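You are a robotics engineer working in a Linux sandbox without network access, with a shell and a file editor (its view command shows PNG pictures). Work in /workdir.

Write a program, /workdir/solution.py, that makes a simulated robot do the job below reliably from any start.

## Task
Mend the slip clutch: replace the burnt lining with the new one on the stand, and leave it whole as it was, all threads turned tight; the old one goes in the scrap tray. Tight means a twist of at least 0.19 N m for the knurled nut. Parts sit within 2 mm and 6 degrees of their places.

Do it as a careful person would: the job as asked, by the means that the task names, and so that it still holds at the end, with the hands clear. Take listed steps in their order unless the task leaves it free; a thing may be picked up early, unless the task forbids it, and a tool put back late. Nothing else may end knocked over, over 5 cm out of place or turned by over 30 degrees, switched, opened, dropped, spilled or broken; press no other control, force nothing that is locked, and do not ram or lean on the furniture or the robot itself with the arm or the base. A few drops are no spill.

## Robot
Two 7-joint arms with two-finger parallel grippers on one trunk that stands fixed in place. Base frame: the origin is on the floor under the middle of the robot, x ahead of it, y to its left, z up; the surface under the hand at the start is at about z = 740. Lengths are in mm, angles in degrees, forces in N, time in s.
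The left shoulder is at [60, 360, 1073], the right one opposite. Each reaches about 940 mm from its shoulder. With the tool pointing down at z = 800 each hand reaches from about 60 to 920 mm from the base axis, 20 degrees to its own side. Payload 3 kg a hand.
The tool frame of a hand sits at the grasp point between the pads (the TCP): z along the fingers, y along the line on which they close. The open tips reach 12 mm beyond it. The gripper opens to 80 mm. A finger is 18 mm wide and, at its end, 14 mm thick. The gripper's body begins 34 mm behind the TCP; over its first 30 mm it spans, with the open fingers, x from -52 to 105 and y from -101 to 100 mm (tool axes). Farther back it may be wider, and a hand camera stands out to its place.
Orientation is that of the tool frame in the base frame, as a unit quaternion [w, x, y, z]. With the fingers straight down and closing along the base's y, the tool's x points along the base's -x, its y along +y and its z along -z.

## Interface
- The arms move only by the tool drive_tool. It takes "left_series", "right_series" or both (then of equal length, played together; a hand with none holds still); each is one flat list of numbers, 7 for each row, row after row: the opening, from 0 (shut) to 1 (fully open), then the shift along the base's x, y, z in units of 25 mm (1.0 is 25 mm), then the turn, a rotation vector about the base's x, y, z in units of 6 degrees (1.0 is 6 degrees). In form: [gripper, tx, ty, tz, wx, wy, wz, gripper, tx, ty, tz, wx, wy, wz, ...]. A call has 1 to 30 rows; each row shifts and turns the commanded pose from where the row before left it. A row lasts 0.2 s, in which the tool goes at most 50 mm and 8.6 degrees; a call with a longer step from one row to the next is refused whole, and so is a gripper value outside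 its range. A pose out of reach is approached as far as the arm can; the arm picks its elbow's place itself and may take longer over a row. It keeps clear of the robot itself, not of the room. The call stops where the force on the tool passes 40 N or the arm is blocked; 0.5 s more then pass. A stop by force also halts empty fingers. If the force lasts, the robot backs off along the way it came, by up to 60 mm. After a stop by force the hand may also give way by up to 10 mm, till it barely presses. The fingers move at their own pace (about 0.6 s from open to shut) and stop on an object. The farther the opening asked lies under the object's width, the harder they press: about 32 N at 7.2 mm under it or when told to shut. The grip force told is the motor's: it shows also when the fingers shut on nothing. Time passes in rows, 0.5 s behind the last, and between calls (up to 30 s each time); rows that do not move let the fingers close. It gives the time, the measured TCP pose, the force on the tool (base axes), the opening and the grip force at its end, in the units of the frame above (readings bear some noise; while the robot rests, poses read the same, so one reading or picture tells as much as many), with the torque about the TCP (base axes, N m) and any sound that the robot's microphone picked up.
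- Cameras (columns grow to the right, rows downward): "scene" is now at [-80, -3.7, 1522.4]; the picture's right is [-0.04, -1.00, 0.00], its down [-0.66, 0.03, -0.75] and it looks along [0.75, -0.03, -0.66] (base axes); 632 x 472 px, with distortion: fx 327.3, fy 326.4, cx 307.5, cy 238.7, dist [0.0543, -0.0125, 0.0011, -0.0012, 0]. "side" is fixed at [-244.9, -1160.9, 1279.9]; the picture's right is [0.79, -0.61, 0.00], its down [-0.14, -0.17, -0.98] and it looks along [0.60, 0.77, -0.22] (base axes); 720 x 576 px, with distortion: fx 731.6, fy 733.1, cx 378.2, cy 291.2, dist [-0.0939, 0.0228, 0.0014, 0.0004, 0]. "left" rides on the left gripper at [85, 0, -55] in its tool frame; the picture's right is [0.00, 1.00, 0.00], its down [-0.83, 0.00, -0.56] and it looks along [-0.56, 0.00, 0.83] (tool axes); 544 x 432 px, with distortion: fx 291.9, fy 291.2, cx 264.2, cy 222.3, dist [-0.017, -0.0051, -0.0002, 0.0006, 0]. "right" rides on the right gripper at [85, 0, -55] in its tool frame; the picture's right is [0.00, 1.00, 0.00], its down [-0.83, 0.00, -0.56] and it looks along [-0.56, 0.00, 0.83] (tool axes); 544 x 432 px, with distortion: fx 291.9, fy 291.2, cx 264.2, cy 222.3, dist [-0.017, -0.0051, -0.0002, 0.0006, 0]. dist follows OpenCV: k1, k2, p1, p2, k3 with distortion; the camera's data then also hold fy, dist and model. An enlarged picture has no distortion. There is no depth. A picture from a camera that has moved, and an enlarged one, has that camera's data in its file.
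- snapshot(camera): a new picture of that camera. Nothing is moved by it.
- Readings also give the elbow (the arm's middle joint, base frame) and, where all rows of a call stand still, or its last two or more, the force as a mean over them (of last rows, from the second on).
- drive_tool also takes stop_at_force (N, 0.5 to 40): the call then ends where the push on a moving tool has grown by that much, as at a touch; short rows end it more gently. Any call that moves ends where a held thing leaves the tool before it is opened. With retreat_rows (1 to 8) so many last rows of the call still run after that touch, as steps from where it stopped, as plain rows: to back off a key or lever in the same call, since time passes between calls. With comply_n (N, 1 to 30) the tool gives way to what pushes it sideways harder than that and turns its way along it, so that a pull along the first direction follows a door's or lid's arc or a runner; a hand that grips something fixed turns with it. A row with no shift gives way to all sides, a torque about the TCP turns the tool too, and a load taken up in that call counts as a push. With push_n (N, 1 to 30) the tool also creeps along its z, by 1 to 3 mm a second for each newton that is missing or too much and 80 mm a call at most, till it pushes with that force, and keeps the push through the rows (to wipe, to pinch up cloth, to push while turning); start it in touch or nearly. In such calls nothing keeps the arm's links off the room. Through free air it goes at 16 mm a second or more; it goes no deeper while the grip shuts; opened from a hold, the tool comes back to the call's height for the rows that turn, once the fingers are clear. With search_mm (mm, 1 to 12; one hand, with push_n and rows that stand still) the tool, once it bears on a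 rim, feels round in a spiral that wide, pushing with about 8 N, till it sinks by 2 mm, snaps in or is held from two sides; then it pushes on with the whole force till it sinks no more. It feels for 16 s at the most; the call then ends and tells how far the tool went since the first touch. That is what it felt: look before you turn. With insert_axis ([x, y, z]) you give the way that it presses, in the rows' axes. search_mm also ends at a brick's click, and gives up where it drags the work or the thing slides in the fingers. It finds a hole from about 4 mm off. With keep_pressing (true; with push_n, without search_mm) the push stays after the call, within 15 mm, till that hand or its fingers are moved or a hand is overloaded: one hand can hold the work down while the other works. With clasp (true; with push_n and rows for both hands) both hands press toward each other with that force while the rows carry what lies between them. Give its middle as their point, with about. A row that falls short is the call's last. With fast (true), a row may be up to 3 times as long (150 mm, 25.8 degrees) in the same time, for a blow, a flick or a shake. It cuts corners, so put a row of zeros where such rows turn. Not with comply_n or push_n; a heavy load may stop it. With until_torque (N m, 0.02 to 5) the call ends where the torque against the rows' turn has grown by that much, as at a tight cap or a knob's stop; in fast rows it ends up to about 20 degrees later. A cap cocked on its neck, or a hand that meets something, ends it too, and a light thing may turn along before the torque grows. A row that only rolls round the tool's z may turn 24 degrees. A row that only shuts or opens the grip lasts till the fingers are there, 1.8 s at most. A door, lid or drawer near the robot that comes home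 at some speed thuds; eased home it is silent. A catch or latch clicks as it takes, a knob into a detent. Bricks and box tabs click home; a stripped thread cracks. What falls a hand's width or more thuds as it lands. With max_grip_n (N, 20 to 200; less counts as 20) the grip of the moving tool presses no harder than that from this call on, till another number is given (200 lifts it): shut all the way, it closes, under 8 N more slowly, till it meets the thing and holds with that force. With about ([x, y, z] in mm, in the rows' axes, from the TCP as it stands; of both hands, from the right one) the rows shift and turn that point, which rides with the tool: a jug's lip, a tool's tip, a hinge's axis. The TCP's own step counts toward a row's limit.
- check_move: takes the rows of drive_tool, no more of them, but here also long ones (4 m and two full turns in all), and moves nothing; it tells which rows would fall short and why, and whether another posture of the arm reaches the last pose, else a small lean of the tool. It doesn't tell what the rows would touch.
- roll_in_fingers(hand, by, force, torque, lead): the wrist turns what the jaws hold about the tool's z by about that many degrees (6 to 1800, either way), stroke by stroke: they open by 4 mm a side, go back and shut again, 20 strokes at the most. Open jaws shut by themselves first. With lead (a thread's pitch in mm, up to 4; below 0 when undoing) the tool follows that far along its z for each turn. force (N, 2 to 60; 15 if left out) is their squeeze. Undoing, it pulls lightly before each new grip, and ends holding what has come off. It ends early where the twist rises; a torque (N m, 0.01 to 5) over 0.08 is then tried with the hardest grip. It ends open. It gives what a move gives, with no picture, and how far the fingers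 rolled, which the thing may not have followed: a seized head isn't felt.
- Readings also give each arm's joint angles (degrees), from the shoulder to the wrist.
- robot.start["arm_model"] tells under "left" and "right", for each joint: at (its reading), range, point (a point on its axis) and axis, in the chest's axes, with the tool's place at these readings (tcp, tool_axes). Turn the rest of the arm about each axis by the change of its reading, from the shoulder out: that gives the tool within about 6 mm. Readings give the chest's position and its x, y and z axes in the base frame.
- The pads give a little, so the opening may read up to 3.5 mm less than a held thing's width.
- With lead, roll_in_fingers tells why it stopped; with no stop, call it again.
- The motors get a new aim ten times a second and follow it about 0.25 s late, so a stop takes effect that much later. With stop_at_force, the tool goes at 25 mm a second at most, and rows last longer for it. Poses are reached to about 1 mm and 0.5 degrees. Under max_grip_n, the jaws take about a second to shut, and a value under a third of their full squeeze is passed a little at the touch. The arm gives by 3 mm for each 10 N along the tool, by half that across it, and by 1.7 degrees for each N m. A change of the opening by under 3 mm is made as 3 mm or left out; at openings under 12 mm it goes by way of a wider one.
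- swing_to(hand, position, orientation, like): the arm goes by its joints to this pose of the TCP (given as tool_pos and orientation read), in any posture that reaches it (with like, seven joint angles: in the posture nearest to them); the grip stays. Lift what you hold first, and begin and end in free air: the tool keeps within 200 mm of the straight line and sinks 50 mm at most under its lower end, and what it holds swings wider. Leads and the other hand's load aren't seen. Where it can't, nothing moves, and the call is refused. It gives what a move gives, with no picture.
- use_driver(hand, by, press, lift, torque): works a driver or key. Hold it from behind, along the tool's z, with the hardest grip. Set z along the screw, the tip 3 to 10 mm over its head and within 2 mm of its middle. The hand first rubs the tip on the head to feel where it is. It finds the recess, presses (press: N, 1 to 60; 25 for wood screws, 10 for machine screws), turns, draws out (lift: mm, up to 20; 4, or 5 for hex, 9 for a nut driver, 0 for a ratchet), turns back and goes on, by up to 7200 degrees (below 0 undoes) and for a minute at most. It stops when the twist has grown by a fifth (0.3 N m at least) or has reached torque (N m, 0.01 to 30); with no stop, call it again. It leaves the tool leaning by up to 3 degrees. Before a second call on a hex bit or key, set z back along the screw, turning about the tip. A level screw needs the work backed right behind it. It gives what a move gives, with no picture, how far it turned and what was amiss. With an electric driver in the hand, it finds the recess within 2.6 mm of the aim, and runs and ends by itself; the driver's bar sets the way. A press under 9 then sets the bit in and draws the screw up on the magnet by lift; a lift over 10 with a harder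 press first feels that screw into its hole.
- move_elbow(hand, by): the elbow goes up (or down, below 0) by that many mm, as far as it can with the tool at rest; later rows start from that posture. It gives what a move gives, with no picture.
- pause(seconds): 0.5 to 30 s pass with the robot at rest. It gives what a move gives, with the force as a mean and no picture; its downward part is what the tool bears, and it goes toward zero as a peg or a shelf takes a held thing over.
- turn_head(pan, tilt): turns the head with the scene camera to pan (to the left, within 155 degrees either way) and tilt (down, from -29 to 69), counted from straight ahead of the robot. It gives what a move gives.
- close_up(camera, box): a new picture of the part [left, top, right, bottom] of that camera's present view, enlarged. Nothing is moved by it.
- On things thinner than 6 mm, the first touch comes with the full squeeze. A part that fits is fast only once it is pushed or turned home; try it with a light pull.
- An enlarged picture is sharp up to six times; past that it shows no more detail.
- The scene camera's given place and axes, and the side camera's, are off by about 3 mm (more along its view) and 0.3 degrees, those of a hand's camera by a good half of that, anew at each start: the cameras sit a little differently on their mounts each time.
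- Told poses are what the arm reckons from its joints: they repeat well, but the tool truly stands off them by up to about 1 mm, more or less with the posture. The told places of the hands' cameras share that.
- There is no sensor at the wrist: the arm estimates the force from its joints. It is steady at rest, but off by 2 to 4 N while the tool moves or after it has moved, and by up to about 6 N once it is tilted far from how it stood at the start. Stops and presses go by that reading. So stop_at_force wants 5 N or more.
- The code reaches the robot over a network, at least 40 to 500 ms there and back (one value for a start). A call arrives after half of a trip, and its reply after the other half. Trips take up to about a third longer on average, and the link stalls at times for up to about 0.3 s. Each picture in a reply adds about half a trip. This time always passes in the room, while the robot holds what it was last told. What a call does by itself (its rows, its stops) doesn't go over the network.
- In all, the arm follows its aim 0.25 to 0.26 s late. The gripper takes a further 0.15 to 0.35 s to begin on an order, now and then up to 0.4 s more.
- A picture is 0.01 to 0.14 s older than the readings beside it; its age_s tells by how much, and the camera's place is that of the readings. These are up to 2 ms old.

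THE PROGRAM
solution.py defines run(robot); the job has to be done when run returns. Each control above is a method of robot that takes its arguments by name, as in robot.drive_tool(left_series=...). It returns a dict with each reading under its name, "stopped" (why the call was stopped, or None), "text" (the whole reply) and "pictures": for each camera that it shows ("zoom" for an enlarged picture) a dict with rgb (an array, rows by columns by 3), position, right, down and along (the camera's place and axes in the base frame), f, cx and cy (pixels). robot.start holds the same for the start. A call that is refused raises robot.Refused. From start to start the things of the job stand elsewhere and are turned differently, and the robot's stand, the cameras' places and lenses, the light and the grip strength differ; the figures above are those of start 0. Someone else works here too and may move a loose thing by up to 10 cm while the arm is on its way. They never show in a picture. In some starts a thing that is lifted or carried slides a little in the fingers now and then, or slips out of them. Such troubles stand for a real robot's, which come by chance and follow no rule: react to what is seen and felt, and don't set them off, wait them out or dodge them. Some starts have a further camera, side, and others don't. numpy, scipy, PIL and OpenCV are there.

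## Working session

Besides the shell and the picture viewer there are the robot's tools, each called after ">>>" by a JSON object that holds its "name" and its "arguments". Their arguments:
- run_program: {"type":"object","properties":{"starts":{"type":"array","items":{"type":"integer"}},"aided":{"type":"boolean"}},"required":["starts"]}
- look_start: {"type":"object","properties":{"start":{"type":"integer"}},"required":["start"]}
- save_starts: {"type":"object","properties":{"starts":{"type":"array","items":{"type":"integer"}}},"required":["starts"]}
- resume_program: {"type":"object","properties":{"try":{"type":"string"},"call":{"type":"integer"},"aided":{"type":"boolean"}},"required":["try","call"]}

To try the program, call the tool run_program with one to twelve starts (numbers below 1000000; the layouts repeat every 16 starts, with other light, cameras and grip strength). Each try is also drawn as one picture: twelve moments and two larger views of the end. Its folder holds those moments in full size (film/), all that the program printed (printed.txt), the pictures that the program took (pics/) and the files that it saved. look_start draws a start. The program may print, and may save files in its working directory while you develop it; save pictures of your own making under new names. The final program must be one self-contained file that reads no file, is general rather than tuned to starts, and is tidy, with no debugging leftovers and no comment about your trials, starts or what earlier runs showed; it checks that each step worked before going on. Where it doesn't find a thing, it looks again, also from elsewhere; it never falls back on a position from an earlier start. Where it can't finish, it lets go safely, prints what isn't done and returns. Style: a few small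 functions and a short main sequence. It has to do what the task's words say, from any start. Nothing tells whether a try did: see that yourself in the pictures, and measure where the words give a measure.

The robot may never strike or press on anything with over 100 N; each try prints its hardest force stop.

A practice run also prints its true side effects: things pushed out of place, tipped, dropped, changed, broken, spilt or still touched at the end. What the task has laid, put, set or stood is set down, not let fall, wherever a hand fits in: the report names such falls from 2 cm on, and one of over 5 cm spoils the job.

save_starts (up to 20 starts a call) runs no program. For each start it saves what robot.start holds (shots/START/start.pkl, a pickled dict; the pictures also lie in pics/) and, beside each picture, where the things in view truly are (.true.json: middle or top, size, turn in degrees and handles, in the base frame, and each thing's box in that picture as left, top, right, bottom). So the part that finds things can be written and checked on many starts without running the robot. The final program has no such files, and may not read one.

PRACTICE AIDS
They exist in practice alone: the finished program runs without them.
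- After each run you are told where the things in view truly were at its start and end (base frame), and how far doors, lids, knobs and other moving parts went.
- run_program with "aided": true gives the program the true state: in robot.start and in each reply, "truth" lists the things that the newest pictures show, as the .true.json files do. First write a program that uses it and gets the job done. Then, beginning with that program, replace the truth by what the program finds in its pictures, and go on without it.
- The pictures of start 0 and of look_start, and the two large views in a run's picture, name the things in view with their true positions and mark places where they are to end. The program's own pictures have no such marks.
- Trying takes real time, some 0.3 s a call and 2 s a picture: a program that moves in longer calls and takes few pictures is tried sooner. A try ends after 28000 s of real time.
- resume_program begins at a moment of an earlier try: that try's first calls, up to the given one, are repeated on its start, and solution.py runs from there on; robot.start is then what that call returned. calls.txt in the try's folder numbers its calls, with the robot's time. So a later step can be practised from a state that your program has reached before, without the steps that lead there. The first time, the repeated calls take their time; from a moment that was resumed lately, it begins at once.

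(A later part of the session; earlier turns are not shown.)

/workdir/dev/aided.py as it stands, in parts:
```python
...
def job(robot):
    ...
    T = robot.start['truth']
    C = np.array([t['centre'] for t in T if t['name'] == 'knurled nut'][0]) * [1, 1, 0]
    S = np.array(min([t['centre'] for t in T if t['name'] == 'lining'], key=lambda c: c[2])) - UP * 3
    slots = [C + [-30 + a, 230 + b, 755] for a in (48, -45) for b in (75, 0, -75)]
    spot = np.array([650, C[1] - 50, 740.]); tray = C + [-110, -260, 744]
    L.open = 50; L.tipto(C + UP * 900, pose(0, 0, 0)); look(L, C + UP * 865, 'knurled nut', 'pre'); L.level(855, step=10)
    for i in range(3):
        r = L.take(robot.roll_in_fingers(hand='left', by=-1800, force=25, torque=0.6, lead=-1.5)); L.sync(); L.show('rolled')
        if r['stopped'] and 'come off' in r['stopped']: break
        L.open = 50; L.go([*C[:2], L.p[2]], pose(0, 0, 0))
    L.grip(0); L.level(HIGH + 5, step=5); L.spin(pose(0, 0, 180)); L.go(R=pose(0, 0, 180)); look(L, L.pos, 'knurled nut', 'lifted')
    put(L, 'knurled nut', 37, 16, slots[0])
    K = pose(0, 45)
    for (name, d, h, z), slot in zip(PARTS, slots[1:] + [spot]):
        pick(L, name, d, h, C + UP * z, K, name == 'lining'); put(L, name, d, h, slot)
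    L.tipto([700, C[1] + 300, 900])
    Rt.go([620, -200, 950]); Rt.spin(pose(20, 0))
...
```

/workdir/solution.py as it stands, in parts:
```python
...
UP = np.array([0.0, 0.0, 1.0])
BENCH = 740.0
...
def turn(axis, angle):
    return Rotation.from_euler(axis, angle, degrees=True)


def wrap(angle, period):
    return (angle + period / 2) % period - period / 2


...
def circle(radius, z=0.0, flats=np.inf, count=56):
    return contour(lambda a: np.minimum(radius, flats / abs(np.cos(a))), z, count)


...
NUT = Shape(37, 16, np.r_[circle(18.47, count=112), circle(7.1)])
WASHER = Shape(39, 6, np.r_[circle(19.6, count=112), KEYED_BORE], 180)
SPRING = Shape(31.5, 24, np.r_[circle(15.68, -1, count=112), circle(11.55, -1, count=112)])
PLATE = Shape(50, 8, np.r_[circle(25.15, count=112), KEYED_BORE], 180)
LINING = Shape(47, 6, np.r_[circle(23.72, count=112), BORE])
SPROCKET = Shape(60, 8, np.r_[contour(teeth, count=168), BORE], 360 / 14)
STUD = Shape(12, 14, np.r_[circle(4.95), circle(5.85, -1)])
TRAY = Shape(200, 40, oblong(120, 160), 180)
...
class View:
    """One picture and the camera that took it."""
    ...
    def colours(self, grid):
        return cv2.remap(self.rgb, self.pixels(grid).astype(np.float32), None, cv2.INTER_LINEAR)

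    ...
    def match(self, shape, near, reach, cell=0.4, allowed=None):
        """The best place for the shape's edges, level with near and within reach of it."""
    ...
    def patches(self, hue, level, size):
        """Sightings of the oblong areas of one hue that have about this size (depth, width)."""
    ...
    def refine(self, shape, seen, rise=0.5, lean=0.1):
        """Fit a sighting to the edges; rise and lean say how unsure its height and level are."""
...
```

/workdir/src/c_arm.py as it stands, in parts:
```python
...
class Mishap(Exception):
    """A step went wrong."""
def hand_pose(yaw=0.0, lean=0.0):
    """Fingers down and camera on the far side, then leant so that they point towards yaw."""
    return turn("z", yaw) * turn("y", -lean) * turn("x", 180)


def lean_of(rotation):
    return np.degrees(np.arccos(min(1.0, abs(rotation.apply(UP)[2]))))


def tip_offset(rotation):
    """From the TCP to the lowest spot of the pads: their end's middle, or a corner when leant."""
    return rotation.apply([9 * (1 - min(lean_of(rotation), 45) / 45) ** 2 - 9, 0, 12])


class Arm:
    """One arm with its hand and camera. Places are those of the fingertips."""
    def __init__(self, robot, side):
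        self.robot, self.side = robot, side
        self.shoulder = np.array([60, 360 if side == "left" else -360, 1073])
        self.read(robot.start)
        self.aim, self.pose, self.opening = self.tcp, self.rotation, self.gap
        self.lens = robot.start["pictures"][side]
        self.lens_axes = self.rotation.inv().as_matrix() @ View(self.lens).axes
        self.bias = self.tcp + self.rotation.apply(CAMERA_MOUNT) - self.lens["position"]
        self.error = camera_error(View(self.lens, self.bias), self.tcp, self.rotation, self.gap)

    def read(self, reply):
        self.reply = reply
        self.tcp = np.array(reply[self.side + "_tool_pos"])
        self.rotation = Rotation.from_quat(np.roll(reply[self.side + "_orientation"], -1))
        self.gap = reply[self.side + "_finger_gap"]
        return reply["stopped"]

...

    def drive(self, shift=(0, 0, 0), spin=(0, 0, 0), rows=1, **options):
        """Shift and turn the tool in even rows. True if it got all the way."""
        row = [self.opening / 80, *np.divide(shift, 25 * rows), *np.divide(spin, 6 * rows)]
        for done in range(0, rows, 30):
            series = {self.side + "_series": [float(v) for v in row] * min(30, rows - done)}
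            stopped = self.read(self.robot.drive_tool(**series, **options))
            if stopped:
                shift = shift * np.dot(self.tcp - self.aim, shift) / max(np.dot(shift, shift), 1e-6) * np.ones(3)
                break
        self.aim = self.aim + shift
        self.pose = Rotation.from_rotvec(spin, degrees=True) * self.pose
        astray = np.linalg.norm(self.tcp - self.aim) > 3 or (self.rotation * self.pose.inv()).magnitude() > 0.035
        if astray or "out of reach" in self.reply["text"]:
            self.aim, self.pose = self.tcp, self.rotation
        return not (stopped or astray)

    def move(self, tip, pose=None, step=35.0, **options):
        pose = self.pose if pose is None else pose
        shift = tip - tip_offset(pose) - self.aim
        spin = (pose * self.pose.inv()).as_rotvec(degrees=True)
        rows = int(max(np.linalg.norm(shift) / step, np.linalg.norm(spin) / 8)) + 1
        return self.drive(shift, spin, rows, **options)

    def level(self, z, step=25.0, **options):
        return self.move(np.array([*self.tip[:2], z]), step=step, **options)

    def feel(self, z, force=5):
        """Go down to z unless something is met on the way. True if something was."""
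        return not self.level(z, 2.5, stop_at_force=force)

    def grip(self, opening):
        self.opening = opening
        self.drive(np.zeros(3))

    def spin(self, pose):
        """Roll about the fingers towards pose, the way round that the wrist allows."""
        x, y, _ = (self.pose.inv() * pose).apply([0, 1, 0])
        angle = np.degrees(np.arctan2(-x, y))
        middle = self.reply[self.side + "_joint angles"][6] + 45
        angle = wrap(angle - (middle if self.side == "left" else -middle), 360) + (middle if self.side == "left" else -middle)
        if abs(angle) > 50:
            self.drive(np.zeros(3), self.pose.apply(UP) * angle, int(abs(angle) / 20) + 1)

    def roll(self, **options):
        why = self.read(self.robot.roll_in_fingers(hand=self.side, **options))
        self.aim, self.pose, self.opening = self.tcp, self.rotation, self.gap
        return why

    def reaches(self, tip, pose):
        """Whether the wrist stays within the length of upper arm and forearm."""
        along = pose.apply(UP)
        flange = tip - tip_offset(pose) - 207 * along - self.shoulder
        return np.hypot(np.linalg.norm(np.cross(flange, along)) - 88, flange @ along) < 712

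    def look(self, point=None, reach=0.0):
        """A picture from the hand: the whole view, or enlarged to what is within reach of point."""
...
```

```bash
cd /workdir; cat runs/007_start0/log.txt | sed 's/  */ /g' | cut -c1-220
```

```text
['stopped', 'text', 'taken', 'pictures']
[ 3.88 0.08 -3.96] [ 0.06 -0.79 -0.09]

-- (0, 0) tip [790.11 150.03 853.65] ring-tip [ 0.1 -0.16 5.72] lean [-0.14 -1. ] stud [789.77 149.44] off [0.44 0.42] f [-0.6, 1.8, -1.6] 31.8 46.2
aligned 3 tip [789.69 149.76 851.46] ring-tip [ 0.11 -0.16 5.76] lean [-0.11 -0.89] stud [789.39 149.45] off [0.41 0.15] f [-0.6, 1.2, -1.1] 32.0 46.2
in hit=True tip [790.22 149.54 847.25] ring-tip [ 0.12 -0.07 5.74] lean [-0.24 -0.04] stud [789.75 149.55] off [ 0.58 -0.08] f [-0.5, 2.0, -1.0] 32.2 46.2

-- (0, 0.6) tip [789.84 149.46 853.25] ring-tip [ 0.14 -0.06 5.73] lean [-0.25 0.07] stud [789.5 149.31] off [0.48 0.09] f [-0.9, 1.4, -1.9] 32.4 46.2
aligned 3 tip [788.62 150.04 851.25] ring-tip [ 0.13 -0.08 5.74] lean [-0.14 0.04] stud [789.47 149.46] off [-0.73 0.5 ] f [-0.6, 1.7, -0.1] 31.9 46.2
in hit=False tip [789.09 149.36 840.61] ring-tip [ 0.13 -0.04 5.72] lean [-0.5 -0.34] stud [789.6 149.51] off [-0.39 -0.19] f [1.3, -0.9, -0.6] 32.3 46.2

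-- (0, 1.2) tip [789.09 149.85 853.06] ring-tip [ 0.2 -0.15 5.7 ] lean [-0.17 -0.04] stud [789.87 149.39] off [-0.58 0.3 ] f [-0.6, 1.6, -1.9] 31.5 46.2
aligned 3 tip [788.72 150.88 851.65] ring-tip [ 0.19 -0.11 5.67] lean [-0.41 -0.25] stud [789.39 149.45] off [-0.48 1.32] f [-0.6, 1.3, -1.0] 31.8 46.2
in hit=True tip [789.42 149.87 847.37] ring-tip [ 0.17 -0.14 5.72] lean [-0.33 -0.79] stud [789.47 149.27] off [0.12 0.46] f [0.2, 0.4, -1.1] 31.7 46.2

-- (0.3, 0) tip [789.44 150.45 852.87] ring-tip [ 0.18 -0.14 5.74] lean [-0.09 -0.81] stud [789.91 149.31] off [-0.29 1. ] f [0.7, 0.7, -0.7] 31.6 46.2
aligned 3 tip [790.06 149.64 851.56] ring-tip [ 0.16 -0.13 5.75] lean [-0.35 -0.96] stud [789.54 149.49] off [0.68 0.02] f [-1.2, 1.1, -0.8] 31.9 46.2
in hit=True tip [790.25 149.48 847.77] ring-tip [ 0.19 -0.06 5.73] lean [-0.24 -0.05] stud [789.48 149.37] off [0.96 0.05] f [-0.2, 0.3, -0.2] 32.3 46.2

-- (-0.3, 0) tip [790.24 149.76 852.07] ring-tip [ 0.19 -0.08 5.76] lean [-0.22 -0.1 ] stud [789.71 149.36] off [0.72 0.33] f [-0.7, 0.7, -0.9] 31.9 46.2
aligned 3 tip [788.11 148.96 851.17] ring-tip [ 0.19 -0.06 5.71] lean [-0.25 0.13] stud [789.51 149.5 ] off [-1.2 -0.6] f [0.1, 1.9, -1.6] 32.3 46.2
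in hit=False tip [789.03 149.14 840.57] ring-tip [0.2 0.01 5.68] lean [-0.8 -0.11] stud [789.49 149.39] off [-0.27 -0.24] f [-0.3, 1.1, -0.5] 31.7 46.2

-- (0.6, 0) tip [788.31 149.29 852.97] ring-tip [ 0.24 -0.16 5.71] lean [-0.04 -0.11] stud [789.67 149.55] off [-1.12 -0.43] f [-0.4, 1.0, -0.9] 32.4 46.2
aligned 3 tip [789.54 149.08 851.47] ring-tip [ 0.26 -0.1 5.72] lean [-0.29 -0.07] stud [789.59 149.22] off [ 0.21 -0.23] f [-0.7, 1.1, -0.9] 32.0 46.2
in hit=True tip [790.14 148.98 847.77] ring-tip [ 0.28 -0.07 5.69] lean [-0.27 0.8 ] stud [789.58 149.33] off [ 0.84 -0.42] f [-1.2, 0.9, -0.7] 32.3 46.2

-- (-0.6, 0) tip [790.04 149.35 852.97] ring-tip [ 0.29 -0.05 5.72] lean [-0.41 0.75] stud [789.6 149.32] off [ 0.72 -0.02] f [-1.3, 1.2, -1.0] 31.8 46.2
aligned 3 tip [788.26 149.55 851.96] ring-tip [ 0.28 -0.08 5.7 ] lean [-0.03 0.77] stud [789.74 149.45] off [-1.2 0.02] f [-0.9, 1.5, -0.6] 32.0 46.2
in hit=False tip [788.93 149.25 841.1 ] ring-tip [ 1.54 -0.07 5.21] lean [-0.11 15.54] stud [789.55 149.43] off [ 0.92 -0.25] f [2.0, 0.8, 0.9] 32.1 46.2
GRIP 31.2 46.2

-- (0, -1.8) tip [788.11 149.63 852.96] ring-tip [ 1.49 -0.17 5.39] lean [0.97 1.88] stud [789.71 149.48] off [-0.11 -0.01] f [0.3, -0.3, -2.0] 31.2 46.2
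levelled tip [788.2 149.65 853.72] ring-tip [ 1.33 -0.08 5.44] lean [0.32 0.2 ] stud [789.47 149.38] off [0.06 0.19] f [-1.3, 0.5, -0.5] 31.5 46.2
aligned 3 tip [788.14 147.28 851.43] ring-tip [ 1.32 -0.1 5.42] lean [0.44 0.17] stud [789.54 149.49] off [-0.08 -2.31] f [-1.5, 1.3, -0.9] 31.2 46.2
in hit=True tip [788.37 148.24 848.32] ring-tip [ 1.34 -0.13 5.16] lean [0.78 0.86] stud [789.52 149.41] off [ 0.19 -1.3 ] f [-0.3, 0.8, -0.8] 31.7 46.2

-- (1, 0) tip [787.31 147.96 853.02] ring-tip [ 1.33 -0.1 5.43] lean [0.51 0.17] stud [789.57 149.56] off [-0.93 -1.69] f [-0.4, 1.9, -1.6] 31.8 46.2
aligned 1 tip [789.14 149.79 852.13] ring-tip [ 1.34 -0.05 5.45] lean [0.11 0.15] stud [789.66 149.6 ] off [0.82 0.14] f [-0.8, 0.7, -1.5] 31.9 46.2
in hit=True tip [789.03 149.7 847.43] ring-tip [ 1.32 -0.06 5.44] lean [0.13 0.19] stud [789.65 149.58] off [0.7 0.05] f [-0.8, 1.2, -1.0] 30.9 46.2

-- (-1, 0) tip [788.96 149.68 852.73] ring-tip [ 1.34 -0.06 5.45] lean [0.18 0.22] stud [789.45 149.48] off [0.84 0.14] f [-0.4, 0.2, -2.1] 31.6 46.2
aligned 3 tip [787.29 149.78 851.72] ring-tip [ 1.34 -0.07 5.46] lean [0.17 0.21] stud [789.66 149.49] off [-1.03 0.22] f [-0.3, 0.5, -1.1] 31.3 46.2
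in hit=True tip [787.47 149.41 848.06] ring-tip [ 1.31 -0.06 5.49] lean [ 0.14 -0.27] stud [789.6 149.5] off [-0.82 -0.15] f [0.9, 1.3, -0.8] 31.3 46.2

-- (1.6, 0) tip [786.65 149.12 852.86] ring-tip [ 1.31 -0.08 5.49] lean [ 0.31 -0.32] stud [789.63 149.41] off [-1.67 -0.37] f [-0.9, 0.8, -1.1] 31.1 46.2
aligned 3 tip [790.32 149.3 851.57] ring-tip [ 1.7 -0.06 4.7 ] lean [-0.18 1.99] stud [789.44 149.4 ] off [ 2.58 -0.17] f [-1.2, 2.1, -0.7] 30.6 45.9
in hit=True tip [790.2 149.79 848.87] ring-tip [ 1.73 -0.06 4.69] lean [-0.12 2.47] stud [789.64 149.58] off [2.3 0.15] f [-0.9, 0.8, -0.4] 30.9 45.9

-- (-1.6, 0) tip [790.44 149.93 852.46] ring-tip [ 1.72 -0.05 4.7 ] lean [-0.18 2.35] stud [789.76 149.51] off [2.4 0.37] f [-1.2, 1.0, -1.2] 30.7 45.9
levelled tip [790.18 149.44 852.95] ring-tip [ 1.54 -0.05 4.74] lean [-0.11 0.42] stud [789.52 149.47] off [ 2.19 -0.08] f [-1.4, 0.9, -1.6] 30.7 45.9
aligned 3 tip [786.12 150.34 851.56] ring-tip [ 1.53 -0.04 4.75] lean [-0.28 0.09] stud [789.59 149.6 ] off [-1.94 0.7 ] f [-0.2, 0.2, -1.1] 30.6 45.9
in hit=True tip [786.98 149.33 848.94] ring-tip [ 1.54 -0.05 4.8 ] lean [-0.16 -0.46] stud [789.63 149.23] off [-1.12 0.05] f [0.8, 0.4, 0.4] 30.7 45.9
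```

```bash
cd /workdir && cat > dev/e6.py <<'E'

np.set_printoptions(precision=2, suppress=True, linewidth=200)
LOG = open('log.txt', 'w')
def log(*a): print(*a, file=LOG, flush=True)
def run(robot):
    robot.start.update(robot.drive_tool(left_series=[0.0]*7)); r = robot.snapshot(camera='left')
    robot.start['pictures'] = r['pictures']
    L = Arm(robot, 'left'); L.opening = 0
    K = hand_pose(0, 45); rng = np.random.default_rng(0)
    L.move(np.array([790, 149.5, 900]), K)
    err = lambda: (L.tcp - L.aim)[:2]
    for mode in ('plain', 'dither', 'spiral'):
        out = []
        for i in range(8):
            g = np.array([790, 150, 900]) + np.r_[rng.uniform(-1.5, 1.5, 2), 0]
            L.move(g); e0 = err()
            if mode == 'plain': L.level(888, 2.5)
            else:
                n = 12; a = np.linspace(1.6, 0, n)
                if mode == 'dither': P = np.c_[a * (-1.) ** np.arange(n), a * (-1.) ** np.arange(n), -np.arange(1, n + 1)]
                else: P = np.c_[a * np.cos(np.arange(n) * 1.57), a * np.sin(np.arange(n) * 1.57), -np.arange(1, n + 1)]
                D = np.diff(np.r_[[[0, 0, 0]], P], axis=0)
                L.read(robot.drive_tool(left_series=[float(v) for d in D for v in (0, *d / 25, 0, 0, 0)])); L.aim = L.aim + P[-1]
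            e1 = err(); L.level(884, 1.2, stop_at_force=4); e2 = err(); L.level(880, 1.2, stop_at_force=4); e3 = err()
            out.append(np.r_[e0, e1, e2, e3, bool(L.reply['stopped'])])
        out = np.array(out); log(mode); log(out if mode == 'plain' else ''); log(out.mean(0), '\n', out.std(0))
    L.move(np.array([715, 380, 800]), K); log(L.reply['left_joint angles'], L.reply['left_elbow'])
    for by in (-40, -40, -40):
        L.read(robot.move_elbow(hand='left', by=by)); log(L.reply['left_joint angles'], L.reply['left_elbow'])
    for p in ([715, 380, 770], [745, 480, 880], [790, 150, 880], [745, 380, 880], [745, 380, 770]):
        L.move(np.array(p), K); log(p, L.reply['left_joint angles'], L.reply['left_elbow'])
E
cat src/a_shapes.py src/b_vision.py src/c_arm.py dev/e6.py > solution.py
```

```text
(no output)
```

>>> {"name": "resume_program", "arguments": {"try": "006_start0", "call": 188}}

```text
start 0: the program ran to its end; ended at 618 s after 108 calls; force stops 0; side effects: cl lower is still touched; picture: runs/008_start0/film.png
truly, at the start (base frame, mm): lining middle [803.0, 31.0, 769.0], turned -83.0 degrees; clutch sprocket middle [790.0, 150.0, 800.0], turned -90.0 degrees; lining middle [790.0, 150.0, 807.0], turned -90.0 degrees; pressure plate middle [790.0, 150.0, 814.0], turned -90.0 degrees; clutch spring middle [790.0, 150.0, 830.0], turned -90.0 degrees; keyed washer middle [790.0, 150.0, 845.0], turned -90.0 degrees; knurled nut middle [790.0, 150.0, 857.0], turned -90.0 degrees; burnt lining middle [790.0, 150.0, 793.0], turned -90.0 degrees; scrap tray top [680.0, -110.0, 744.0], turned -90.0 degrees; scrap tray middle [680.0, -110.0, 760.0], turned -90.0 degrees
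truly, at the end (base frame, mm): lining middle [747.0, 380.0, 771.0], turned -85.0 degrees; clutch sprocket middle [715.0, 306.0, 759.0], turned -90.0 degrees; clutch spring middle [808.0, 306.0, 767.0], turned -90.0 degrees; keyed washer middle [808.0, 381.0, 758.0], turned -90.0 degrees; burnt lining middle [681.0, -112.0, 747.0], turned -90.0 degrees; scrap tray top [680.0, -110.0, 744.0], turned -90.0 degrees; ribbed board middle [760.0, 380.0, 747.0], turned -90.0 degrees; scrap tray middle [680.0, -110.0, 760.0], turned -90.0 degrees; stand middle [803.0, 31.0, 757.0], turned -83.0 degrees; parts tray middle [1090.0, 600.0, 770.0], turned -90.0 degrees
```

```bash
cd /workdir; cat runs/008_start0/log.txt | sed 's/  */ /g' | cut -c1-220
```

```text
plain
[[ 0.21 0.59 0.31 -0.01 0.31 -0.21 0.11 -0.21 0. ]
 [ 0.3 -0.15 0.5 -0.85 0.4 -0.25 0.6 -0.15 0. ]
 [-0.02 -0.04 -0.02 -0.64 -0.12 0.56 -0.02 0.46 0. ]
 [-0.3 0.31 0.1 -0.19 0.5 0.01 0.5 -0.09 0. ]
 [-0.31 -0.41 0.09 0.09 -0.01 0.29 -0.01 -0.01 0. ]
 [ 0.17 0.19 0.37 -0.01 0.17 -0.11 0.27 -0.11 0. ]
 [ 0.25 -0.3 0.25 -0.4 0.25 -0. 0.25 -0. 0. ]
 [ 0.23 -0.53 0.13 -0.43 0.23 0.57 0.33 0.17 0. ]]
[ 0.07 -0.04 0.22 -0.3 0.22 0.11 0.25 0.01 0. ] 
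 [0.23 0.36 0.16 0.31 0.19 0.31 0.21 0.2 0. ]
dither

[-0.13 0.2 0.17 -0.1 0.27 -0.16 0.15 -0.24 0. ] 
 [0.37 0.29 0.23 0.27 0.18 0.25 0.14 0.16 0. ]
spiral

[-0.22 0.33 -0.08 -0.08 0.11 -0.19 0.07 -0.19 0. ] 
 [0.34 0.25 0.22 0.29 0.19 0.3 0.21 0.21 0. ]
[11.4, 44.0, -18.6, 122.8, -19.8, -32.8, -155.6] [335.1, 331.0, 1246.1]
[11.5, 44.0, -18.7, 122.8, -19.7, -32.7, -155.6] [335.1, 331.0, 1246.1]
[11.5, 44.0, -18.7, 122.8, -19.7, -32.7, -155.6] [335.1, 331.0, 1246.1]
[11.5, 44.0, -18.7, 122.8, -19.7, -32.7, -155.6] [335.1, 331.0, 1246.1]
[715, 380, 770] [-4.8, 46.1, 2.7, 122.0, -0.9, -32.9, -182.7] [344.0, 380.1, 1233.0]
[745, 480, 880] [-25.6, 35.0, 11.7, 119.3, -20.8, -17.9, -176.4] [289.8, 452.0, 1286.2]
[790, 150, 880] [43.4, 45.9, -26.8, 103.9, 20.5, -7.1, -170.4] [288.0, 196.1, 1240.0]
[745, 380, 880] [-4.0, 32.8, 1.2, 122.7, -5.1, -20.4, -177.8] [300.2, 375.3, 1294.0]
[745, 380, 770] [-3.1, 49.3, 0.5, 115.2, -3.8, -29.5, -178.9] [353.0, 375.0, 1216.1]
```

```bash
cd /workdir && python3 - <<'E'
s=open('src/c_arm.py').read()
s=s.replace('''        middle = self.reply[self.side + "_joint angles"][6] + 45
        angle = wrap(angle - (middle if self.side == "left" else -middle), 360) + (middle if self.side == "left" else -middle)
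''','''        middle = self.outward * (self.reply[self.side + "_joint angles"][6] + 45)
        angle = wrap(angle - middle, 360) + middle
''').replace('''        self.shoulder = np.array([60, 360 if side == "left" else -360, 1073])
''','''        self.outward = 1 if side == "left" else -1
        self.shoulder = np.array([60, 360 * self.outward, 1073])
''').replace('''    def feel(self, z, force=5):
        """Go down to z unless something is met on the way. True if something was."""
        return not self.level(z, 2.5, stop_at_force=force)
''','''    def feel(self, z, force=5, step=2.5):
        """Go to height z unless something is met on the way. True if something was."""
        return not self.level(z, step, stop_at_force=force)
''').replace('def drive(self, shift=(0, 0, 0), spin','def drive(self, shift, spin').replace(' * np.ones(3)','')
open('src/c_arm.py','w').write(s)
E
cat > src/d_bench.py <<'E'


# ---------------------------------------------------------------- the bench

SHOULDER, STUD_TOP, NUT_TOP, TRAVEL = 109, 123, 125, 142    # heights over the bench
LEAN = 45
PITCH = 1.5


@dataclass(eq=False)
class Part:
    name: str
    shape: Shape
    seat: float                 # height of its underside over the bench, in the whole clutch
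    bite: float = 0.0           # how far over its underside the fingertips take it
    foot: np.ndarray = None     # where the middle of its underside was last known to be
    yaw: float = 0.0
    slot: np.ndarray = None     # where it waits on the ribbed board


class Bench:
    """The two arms and what has been found out about the things in front of them."""

    def __init__(self, robot):
        self.left, self.right = self.arms = Arm(robot, "left"), Arm(robot, "right")
        self.z = BENCH
        self.clutch = self.board = self.tray = self.stand = None
        self.nut = Part("knurled nut", NUT, 109, bite=7)
        self.stack = [Part("keyed washer", WASHER, 102), Part("spring", SPRING, 78, bite=9),
                      Part("pressure plate", PLATE, 70), Part("upper lining", LINING, 64),
                      Part("sprocket", SPROCKET, 56)]
        self.burnt, self.new = Part("burnt lining", LINING, 50), Part("new lining", LINING, 50)
        self.parts = [self.nut, *self.stack, self.burnt, self.new]

    def shaft(self, height):
        return np.array([*self.clutch.top[:2], self.z + height])

    def on_shaft(self, part):
        return apart(part.foot, self.clutch.top) < 9

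    def others(self, part):
        return [other for other in self.parts if other is not part and other.foot is not None]

    def obstacles(self, part):
        """Boxes standing on the bench, as (middle of the top, yaw, depth, width)."""
        boxes = [(self.shaft(NUT_TOP), 0, 56, 56), (self.shaft(14), self.clutch.yaw, 80, 110),
                 (self.board.top, self.board.yaw, 160, 230), (self.tray.top, self.tray.yaw, 120, 160)]
        if self.stand is not None:
            boxes += [(self.stand - 16 * UP, 0, 100, 100)]
            boxes += [(self.stand + 8 * UP, 0, 30, 30)] * (apart(self.stand, part.foot) > 9)
        return boxes + [(other.foot + UP * other.shape.height, 0, *[0.9 * other.shape.width] * 2)
                        for other in self.others(part)]


def apart(a, b):
    return np.linalg.norm((a - b)[..., :2], axis=-1).tolist() if np.ndim(a) == 1 else np.linalg.norm((a - b)[..., :2], axis=-1)


def hand_points(opening):
    """Points that fill the open hand: pads, fingers, body, plug, camera and wrist (tool axes)."""
    blocks = [(-9, 9, opening / 2 + 14, -5, 12), (-11, 11, opening / 2 + 26, -34, -14),
              (-22, 22, 103, -100, -34), (-52, -30, 20, -81, -42), (70, 105, 20, -85, -45),
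              (-50, 50, 50, -200, -105)]
    return np.array([point for x0, x1, y, z0, z1 in blocks for point in product(
        *(np.linspace(a, b, int((b - a) / 14) + 2) for a, b in ((x0, x1), (-y, y), (z0, z1))))])


def clearance(bench, part, tip, pose):
    """How far the hand, open around the part at tip, stays from whatever rises above that level."""
    points = tip - tip_offset(pose) + pose.apply(hand_points(part.shape.width + 11))
    nearest = 12.0
    for top, yaw, depth, width in bench.obstacles(part):
        if top[2] > tip[2] + 2:
            x, y, z = turn("z", -yaw).apply(points - top).T
            outside = np.maximum([abs(x) - depth / 2, abs(y) - width / 2, z], 0)
            nearest = min(nearest, np.linalg.norm(outside, axis=0).min())
    return nearest


def best_grip(bench, part, foot, arms, leans=range(0, 46, 5)):
    """The merit, arm and hand pose with the most room and the least lean for the part at foot."""
    options = []
    for arm in arms:
        x, y, _ = foot - arm.shoulder
        for swing, lean in product(range(-15, 165, 15), leans):
            yaw = np.degrees(np.arctan2(y, x)) + arm.outward * swing
            if part.shape is SPROCKET:
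                yaw += wrap(part.yaw - yaw, SPROCKET.period)
            pose = hand_pose(yaw, lean)
            if (lean == 0 or swing <= 45) and all(arm.reaches(np.array([*foot[:2], z]), pose) for z in (foot[2] - 4, bench.z + TRAVEL)):
                options.append((clearance(bench, part, foot, pose) - lean / 8 - abs(yaw) / 100, arm, pose))
    return max(options, key=lambda option: option[0], default=(-np.inf, None, None))


def meeting_place(bench, part, lean):
    """A free spot on the bench where one hand can leave a lining for the other."""
    pose = hand_pose(bench.clutch.yaw, LEAN)

    def merit(spot):
        cramped = max(0, 690 - apart(spot, bench.left.shoulder)) / 5
        return min(clearance(bench, part, spot, pose) - cramped, best_grip(bench, part, spot, [bench.right], lean)[0] + min(lean) / 8)

    spots = [bench.shaft(0) + [x, y, 0] for x in range(-90, -190, -20) for y in range(-160, 60, 20)]
    return max((spot for spot in spots if bench.left.reaches(spot, pose)), key=merit)


def rest(bench, arm):
    home = np.array([600, 430 * arm.outward, bench.z + 220])
    if apart(arm.tip, home) > 30:
        arm.level(max(arm.tip[2], bench.z + TRAVEL))
        arm.spin(hand_pose(10 * arm.outward))
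        arm.move(home, hand_pose(10 * arm.outward))


def travel(bench, arm, place, pose, height=TRAVEL):
    """Bring the hand over a place, high enough to pass everything, with the other arm away."""
    rest(bench, bench.right if arm is bench.left else bench.left)
    if arm.tip[2] < bench.z + TRAVEL - 3 and not arm.level(bench.z + TRAVEL):
        raise Mishap(f"the {arm.side} hand could not rise")
    arm.spin(pose)
    if not arm.move(np.array([*place[:2], bench.z + height]), pose):
        raise Mishap(f"the {arm.side} hand did not get over {np.round(place[:2])}")


# ---------------------------------------------------------------- finding things

def overviews(bench, near):
    """Pictures of the bench from above, from one place after another, the nearest first."""
    places = [np.array([x, y, 0.0]) for x, ys in ((720, (330, 110, -130)), (620, (450, 200, -20, -300)),
                                                  (830, (480, 230, -100, -330))) for y in ys]
    for place in sorted(places, key=lambda place: apart(place, near) + 3 * abs(place[0] - 720)):
        arm = bench.left if place[1] > 0 else bench.right
        arm.opening = 80
        travel(bench, arm, place, hand_pose(0, 34), 230)
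        yield arm.look()


def find_patch(bench, name, near, hue, height, size, views=()):
    for source in (views, overviews(bench, near)):
        for view in source:
            for seen in view.patches(hue, bench.z + height, size):
                if apart(seen.top, view.eye) < 170:
                    return seen, view
    raise Mishap(f"the {name} is nowhere to be seen")


def find_tray(bench, near):
    seen, view = find_patch(bench, "scrap tray", near, 357, TRAY.height, (120, 160))
    bench.tray = view.match(TRAY, seen.top, 15, 1.5)


def survey(bench):
    """Find the clutch, the board and the tray, and give each part its place on the board."""
    bench.clutch, view = find_patch(bench, "clutch", np.array([720, 100, 0]), 222, 10, (80, 110))
    bench.board, view = find_patch(bench, "ribbed board", bench.shaft(0) + [0, 250, 0], 38, 15, (160, 230))
    find_tray(bench, bench.shaft(0) - [0, 250, 0])
    for part in [bench.nut, *bench.stack, bench.burnt]:
        part.foot, part.yaw = bench.shaft(part.seat), bench.clutch.yaw
    for part, (x, y) in zip([bench.nut, *bench.stack], product((54, -12), (76, 0, -76))):
        part.slot = bench.board.top + turn("z", bench.board.yaw).apply([x, y, 0])
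    search(bench, bench.new, bench.tray.top)


def right_colour(bench, view, part, seen):
    """Sound linings are orange and the burnt one is not; other parts go by their shape alone."""
    if part.shape is not LINING:
        return True
    red, _, blue = np.median(view.colours(seen.top + circle(18)[None, :, :3])[0], axis=0)
    return (red > 1.6 * blue + 5) != (part is bench.burnt)


def sight(view, shape, near, reach, rises=(0,), lean=0.1):
    """The best fit of a shape around near, tried at several heights."""
    rough = max((view.match(shape, near + UP * rise, reach) for rise in rises), key=lambda s: s.score)
    return view.refine(shape, rough, 3.0, lean)


def inspect(bench, arm, part):
    """Look closely at where the part should be, from over it. True if it is there."""
    shape = part.shape
    top = part.foot + UP * shape.height
    if bench.on_shaft(part):
        top = bench.shaft(part.seat + shape.height)
        view = arm.look(top + 10 * UP, shape.width / 2 + 14)
        seen = sight(view, shape, top, 10)
        if seen.score < 0.55:
            seen = sight(view, shape, top, 7, np.arange(0, STUD_TOP + 3 - part.seat, 3), 10)
        found = seen.score > 0.55
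    else:
        arm.level(max(top[2] + 25, bench.z + 48))
        view = arm.look(top, shape.width / 2 + 16)
        seen = sight(view, shape, top, 15, (-6, -3, 0, 3, 6))
        found = seen.score > 0.7
    if found and right_colour(bench, view, part, seen):
        part.foot, part.yaw = seen.top - UP * shape.height, seen.yaw
        if part is bench.new and abs(part.foot[2] - bench.z - 26) < 5:
            bench.stand = part.foot
        return True
    return False


def search(bench, part, near):
    """Look over the bench for a loose part, and make sure of it from close by."""
    taken = [other.foot for other in bench.others(part)]

    def free(grid):
        return np.all([apart(grid, foot) > 15 for foot in taken], axis=0)

    for view in overviews(bench, near):
        seen = max((view.match(part.shape, np.array([view.eye[0] + 40, view.eye[1], bench.z + z + part.shape.height]), 220, 1.0, free)
                    for z in (2, 14, 26)), key=lambda s: s.score)
        if seen.score > 0.4 and right_colour(bench, view, part, seen):
            part.foot, part.yaw = seen.top - UP * part.shape.height, seen.yaw
            _, arm, pose = best_grip(bench, part, part.foot, bench.arms)
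            if arm:
                travel(bench, arm, part.foot, pose)
                if inspect(bench, arm, part):
                    return
            taken.append(seen.top)
    raise Mishap(f"the {part.name} is nowhere to be seen within reach")
E
cat > src/e_job.py <<'E'


# ---------------------------------------------------------------- handling parts

def check_hold(arm, part):
    if abs(arm.gap - part.shape.width) > 4:
        raise Mishap(f"the {part.name} is not in the fingers")


def approach(bench, arm, part, pose):
    """Bring the open hand over a part; if it is not there, find it and give this go up."""
    arm.opening = part.shape.width + 11
    travel(bench, arm, part.foot, pose)
    if not inspect(bench, arm, part):
        search(bench, part, part.foot)
        raise Mishap(f"the {part.name} was not where it had been")


def pick(bench, arm, part, pose):
    approach(bench, arm, part, pose)
    level = part.foot[2] + part.bite
    arm.move(np.array([*part.foot[:2], arm.tip[2]]))
    if arm.feel(level - 4, step=4):
        if arm.tip[2] > level + 2.5:
            raise Mishap(f"the fingers do not get down beside the {part.name}")
        arm.level(arm.tip[2] + 0.7)
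    else:
        arm.level(level - 1.5)
    arm.grip(0)
    check_hold(arm, part)
    if arm.feel(bench.z + TRAVEL if bench.on_shaft(part) else level + 15, 15, 5):
        raise Mishap(f"the {part.name} did not come away")
    check_hold(arm, part)


def put(bench, arm, part, place, pose):
    travel(bench, arm, place, pose)
    arm.level(place[2] + part.bite + 18)
    check_hold(arm, part)
    part.foot = place
    if not arm.feel(place[2] + part.bite - 8):
        raise Mishap(f"there is nothing under the {part.name}")
    arm.grip(part.shape.width + 11)
    if not inspect(bench, arm, part):
        raise Mishap(f"the {part.name} does not lie where it was put")


def park(bench, part, place=None):
    """Lay a part on its slot, or on a meeting place, ready for the leaning left hand."""
    arm, pose = bench.left, hand_pose(bench.clutch.yaw, 0 if part is bench.nut else LEAN)
    if not bench.on_shaft(part):
        _, arm, pose = best_grip(bench, part, part.foot, bench.arms)
    pick(bench, arm, part, pose)
    lean = lean_of(pose)
    if arm is bench.left:
        place = part.slot if part.slot is not None else meeting_place(bench, part, (0, 10))
    else:
        place = meeting_place(bench, part, [lean])
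        pose = best_grip(bench, part, place, [arm], [lean])[2]
    put(bench, arm, part, place, pose)


def scrap(bench, part):
    _, arm, pose = best_grip(bench, part, part.foot, [bench.right])
    pick(bench, arm, part, pose)
    pose = hand_pose(bench.tray.yaw, lean_of(pose))
    put(bench, arm, part, bench.tray.top - 36 * UP, pose)


def line_up(bench, arm, part, height, lag):
    """See the held part and the stud in one picture, and bring the part over the stud."""
    shape = part.shape
    check_hold(arm, part)
    top = arm.tip + UP * (shape.height - part.bite)
    stud = bench.shaft(STUD_TOP)
    view = arm.look((top + stud) / 2, shape.width / 2 + 14)
    held = sight(view, shape, top, 7, (-3, 0), 10)
    stud = view.refine(STUD, view.match(STUD, stud, 3, 0.25), 0.1)
    if held.score < 0.6 or stud.score < 0.4:
        raise Mishap(f"the {part.name} is not seen over the shaft")
    fix = turn("z", wrap(bench.clutch.yaw - held.yaw, shape.period) if shape.period else 0)
    if held.lean.magnitude() > 0.03:
        fix = fix * held.lean.inv()
    foot = held.top - held.lean.apply(UP) * shape.height
    tcp = np.array([*stud.top[:2], bench.z + height]) - fix.apply(foot - arm.tcp) - lag
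    pose = fix * arm.pose
    tip = tcp + tip_offset(pose)
    if arm.tip[2] > tip[2] + 8:
        arm.move(np.array([*tip[:2], arm.tip[2] - 3]), pose)
    arm.move(tip, pose, 2.5, stop_at_force=5)
    return tip[2] - height


def slide_on(bench, arm, part):
    lag = np.zeros(3)
    line_up(bench, arm, part, SHOULDER + 6, lag)
    for _ in range(8):
        lag += 0.6 * ((arm.tcp - arm.aim) * [1, 1, 0] - lag)
        zero = line_up(bench, arm, part, SHOULDER + 2, lag)
        if not arm.feel(zero + max(SHOULDER - 8, part.seat + 2), 5, 1.2):
            arm.feel(zero + part.seat - 5, 7)
            if arm.tip[2] < zero + part.seat + 1.8:
                return
        stuck = arm.tcp - arm.aim
        arm.level(zero + SHOULDER + 6, 4)
    raise Mishap(f"the {part.name} does not go down the shaft")


def mount(bench, part):
    arm, pose = bench.left, hand_pose(bench.clutch.yaw, LEAN)
    pick(bench, arm, part, pose)
    travel(bench, arm, bench.shaft(0), pose)
    part.foot = bench.shaft(part.seat)
    slide_on(bench, arm, part)
    arm.grip(part.shape.width + 11)
    arm.level(bench.z + TRAVEL)
    if not inspect(bench, arm, part) or part.foot[2] > bench.z + part.seat + 4:
        raise Mishap(f"the {part.name} is not on its seat")


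def gauge(bench):
    """Take the shaft's place from the nut, and the bench's height from a touch on the nut."""
    arm, nut = bench.left, bench.nut
    approach(bench, arm, nut, hand_pose())
    bench.clutch.top = nut.foot
    arm.opening = 0
    arm.move(nut.foot + UP * (NUT.height + 10))
    arm.grip(0)
    if not arm.feel(nut.foot[2] + NUT.height - 8):
        raise Mishap("the nut was not felt where it was seen")
    bench.z = arm.tip[2] - NUT_TOP
    arm.level(bench.z + TRAVEL)


def unscrew(bench):
    arm, nut = bench.left, bench.nut
    arm.grip(NUT.width + 15)
    level = bench.z + nut.seat + nut.bite - 1
    for _ in range(6):
        arm.spin(hand_pose())
        arm.move(np.array([*nut.foot[:2], level]), hand_pose(), 10)
        if "come off" in str(arm.roll(by=-1800, force=25, torque=0.6, lead=-PITCH)):
            arm.grip(0)
            arm.feel(bench.z + TRAVEL, 15, 5)
            return put(bench, arm, nut, nut.slot, hand_pose())
        level = arm.tip[2]
    raise Mishap("the nut does not come off")


def screw_on(bench):
    arm, nut = bench.left, bench.nut
    pick(bench, arm, nut, hand_pose())
    travel(bench, arm, bench.shaft(0), hand_pose(), TRAVEL + 10)
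    nut.foot = bench.shaft(nut.seat)
    zero = line_up(bench, arm, nut, STUD_TOP + 3, np.zeros(3))
    arm.feel(zero + SHOULDER, 6, 2)
    for _ in range(6):
        if arm.roll(by=1800, force=20, torque=0.3, lead=PITCH):
            break
        arm.move(np.array([*nut.foot[:2], arm.tip[2]]), hand_pose(np.degrees(np.arctan2(*arm.pose.apply([1, 0, 0])[1::-1]))))
    arm.grip(NUT.width + 15)
    arm.level(bench.z + TRAVEL)
    inspect(bench, arm, nut)


def run(robot):
    bench = Bench(robot)
    survey(bench)
    gauge(bench)
    unscrew(bench)
    for part in [*bench.stack, bench.burnt]:
        park(bench, part)
    scrap(bench, bench.burnt)
    try:
        park(bench, bench.new)
    except Mishap:
        park(bench, bench.new)
    for part in [bench.new, *bench.stack[::-1]]:
        mount(bench, part)
    screw_on(bench)
    rest(bench, bench.left)
E
cat > dev/debug.py <<'E'


# ======== debug wrapper
import traceback as _tb, time as _time
np.set_printoptions(precision=1, suppress=True, linewidth=250)
_LOG = open('log.txt', 'w'); _S = dict(n=0, clock=0, depth=0, pic=0, truth={})
def _log(*a): print(f"{_S['n']:3d} {_S['clock']:4.0f}" + ' ' * _S['depth'], *a, file=_LOG, flush=True)
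def _fmt(v):
    if isinstance(v, Part): return v.name
    if isinstance(v, Arm): return v.side
    if isinstance(v, Sighting): return f'<{np.array2string(v.top, precision=2)} yaw {v.yaw:.1f} s {v.score:.2f} lean {v.lean.as_rotvec(degrees=True)[:2]}>'
    if isinstance(v, Rotation): return f'({np.degrees(np.arctan2(*(v.apply([0,1,0])[:2]*[1,-1]))):.0f},{lean_of(v):.0f})'
    if isinstance(v, tuple): return ' '.join(map(_fmt, v))
    if isinstance(v, float): return f'{v:.1f}'
    if isinstance(v, (np.ndarray, bool, np.bool_, int, str)): return str(v) if np.size(v) < 5 else ''
    return ''
def _trace(name, before=True):
    f = globals().get(name)
    if f is None: return
    def g(*a, **k):
        if before: _log(name.upper(), _fmt(a))
        _S['depth'] += 1
        try: r = f(*a, **k)
        except Exception as e:
            if not getattr(e, 'told', 0): _log('!!', repr(e)); e.told = 1
            raise
        finally: _S['depth'] -= 1
        if r is not None: _log(name, '->', _fmt(r))
        return r
    globals()[name] = g
for _n in 'survey gauge unscrew park scrap mount screw_on search pick put tighten let_go fetch set_nut stand_up flip strip recover'.split(): _trace(_n)
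for _n in 'find_patch inspect meeting_place line_up right_colour see_tray'.split(): _trace(_n, False)
_refine, _match = View.refine, View.match
def _r(self, shape, *a, **k):
    r = _refine(self, shape, *a, **k); _log('refine', shape.width, _fmt(r), 'rough %.2f' % a[0].score); return r
def _m(self, shape, near, reach, cell=0.4, *a, **k):
    r = _match(self, shape, near, reach, cell, *a, **k)
    if cell > .6: _log('match', shape.width, _fmt(r))
    return r
View.refine, View.match = _r, _m
class _Robot:
    def __init__(s, r): s.r = r; s.start = r.start; s.Refused = r.Refused
    def __getattr__(s, name):
        def f(**k):
            _S['n'] += 1
            r = getattr(s.r, name)(**k); _S['clock'] = r.get('clock', _S['clock'])
            if 'clock' in r:
                h = k.get('hand') or ('left' if 'left_series' in k else 'right')
                R = Rotation.from_quat(np.roll(r[h + '_orientation'], -1))
                ex = [l[:150] for l in r['text'].split('\n') if not l.startswith(('left_', 'right_', 'chest', 'head pan', 'clock', 'left joints', 'right joints')) and 'as much as was asked' not in l]
                _log('.', h[0], r[h + '_tool_pos'] + tip_offset(R), _fmt(R), 'gap', r[h + '_finger_gap'], 'f', r[h + '_ft_force'], np.round(r[h + '_joint angles']).astype(int), 'STOP' * bool(r['stopped']))
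                if ex: _log('>>', ex)
            else: _log('pic', name, k.get('camera'))
            for t in r.get('truth', []):
                if 'centre' in t:
                    key = (t['name'], tuple(t['centre']), t['yaw'], t['tilt'])
                    if key not in _S['truth']: _S['truth'][key] = 1; _log('T', *key)
            return r
        return f
_run = run
def run(robot):
    t = _time.process_time(); w = _Robot(robot)
    try: _run(w)
    except Exception as e:
        _log('CRASH', _tb.format_exc()); print('crash', repr(e))
        w.pause(seconds=2)
        for c in ('left', 'right', 'scene'): w.snapshot(camera=c)
    _log('END cpu', _time.process_time() - t)
E
cat > build.sh <<'E'
#!/bin/sh
cd /workdir; cat src/*.py > solution.py
[ "$1" = final ] || cat dev/debug.py $1 >> solution.py
python3 -c "import ast; ast.parse(open('solution.py').read())"; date
E
chmod +x build.sh; ./build.sh
```

```text
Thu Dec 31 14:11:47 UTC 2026
```

>>> {"name": "run_program", "arguments": {"starts": [5,11], "aided": true}}

```text
start 5: the program ran to its end; ended at 342 s after 96 calls; force stops 0; side effects: cl sprocket is still touched; cl upper is still touched; picture: runs/009_start5/film.png
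truly, at the start (base frame, mm): lining middle [907.0, -169.0, 769.0], turned -67.0 degrees; clutch sprocket middle [790.0, 50.0, 800.0], turned -90.0 degrees; lining middle [790.0, 50.0, 807.0], turned -90.0 degrees; pressure plate middle [790.0, 50.0, 814.0], turned -90.0 degrees; clutch spring middle [790.0, 50.0, 830.0], turned -90.0 degrees; keyed washer middle [790.0, 50.0, 845.0], turned -90.0 degrees; knurled nut middle [790.0, 50.0, 857.0], turned -90.0 degrees; burnt lining middle [790.0, 50.0, 793.0], turned -90.0 degrees; scrap tray top [680.0, -210.0, 744.0], turned -90.0 degrees; scrap tray middle [680.0, -210.0, 760.0], turned -90.0 degrees; ribbed board middle [760.0, 280.0, 747.0], turned -90.0 degrees
truly, at the end (base frame, mm): lining middle [907.0, -169.0, 769.0], turned -67.0 degrees; clutch sprocket middle [790.0, 51.0, 800.0], turned -91.0 degrees; lining middle [790.0, 50.0, 808.0], turned -89.0 degrees; pressure plate middle [750.0, 356.0, 759.0], turned -90.0 degrees; clutch spring middle [815.0, 204.0, 767.0], turned -90.0 degrees; keyed washer middle [815.0, 280.0, 758.0], turned -90.0 degrees; knurled nut middle [815.0, 357.0, 763.0], turned -112.0 degrees; burnt lining middle [790.0, 50.0, 793.0], turned -91.0 degrees; scrap tray top [680.0, -210.0, 744.0], turned -90.0 degrees; ribbed board middle [760.0, 280.0, 747.0], turned -90.0 degrees; stand middle [907.0, -169.0, 757.0], turned -67.0 degrees; scrap tray middle [680.0, -210.0, 760.0], turned -90.0 degrees; slip clutch leaflet middle [1116.0, -41.0, 873.0], turned -87.0 degrees
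crash Mishap('the upper lining is not in the fingers')

start 11: the program ran to its end; ended at 382 s after 126 calls; force stops 0; side effects: cl burnt is still touched; picture: runs/009_start11/film.png
truly, at the start (base frame, mm): lining middle [810.0, -21.0, 769.0], turned -86.0 degrees; clutch sprocket middle [790.0, 200.0, 800.0], turned -90.0 degrees; lining middle [790.0, 200.0, 807.0], turned -90.0 degrees; pressure plate middle [790.0, 200.0, 814.0], turned -90.0 degrees; clutch spring middle [790.0, 200.0, 830.0], turned -90.0 degrees; keyed washer middle [790.0, 200.0, 845.0], turned -90.0 degrees; knurled nut middle [790.0, 200.0, 857.0], turned -90.0 degrees; burnt lining middle [790.0, 200.0, 793.0], turned -90.0 degrees; scrap tray top [680.0, -60.0, 744.0], turned -90.0 degrees; scrap tray middle [680.0, -60.0, 760.0], turned -90.0 degrees; ribbed board middle [760.0, 430.0, 747.0], turned -90.0 degrees
truly, at the end (base frame, mm): lining middle [810.0, -21.0, 769.0], turned -86.0 degrees; clutch sprocket middle [748.0, 353.0, 759.0], turned -90.0 degrees; lining middle [748.0, 429.0, 758.0], turned -90.0 degrees; pressure plate middle [748.0, 505.0, 759.0], turned -90.0 degrees; clutch spring middle [814.0, 353.0, 767.0], turned -90.0 degrees; keyed washer middle [814.0, 428.0, 758.0], turned -90.0 degrees; knurled nut middle [814.0, 504.0, 763.0], turned 120.0 degrees; burnt lining middle [700.0, 142.0, 887.0], turned -90.0 degrees; scrap tray top [680.0, -60.0, 744.0], turned -90.0 degrees; scrap tray middle [680.0, -60.0, 760.0], turned -90.0 degrees; stand middle [810.0, -21.0, 757.0], turned -86.0 degrees; ribbed board middle [760.0, 430.0, 747.0], turned -90.0 degrees; slip clutch leaflet middle [1070.0, 196.0, 873.0],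 turned -101.0 degrees
crash Mishap('the left hand did not get over [699. 140.]')
```

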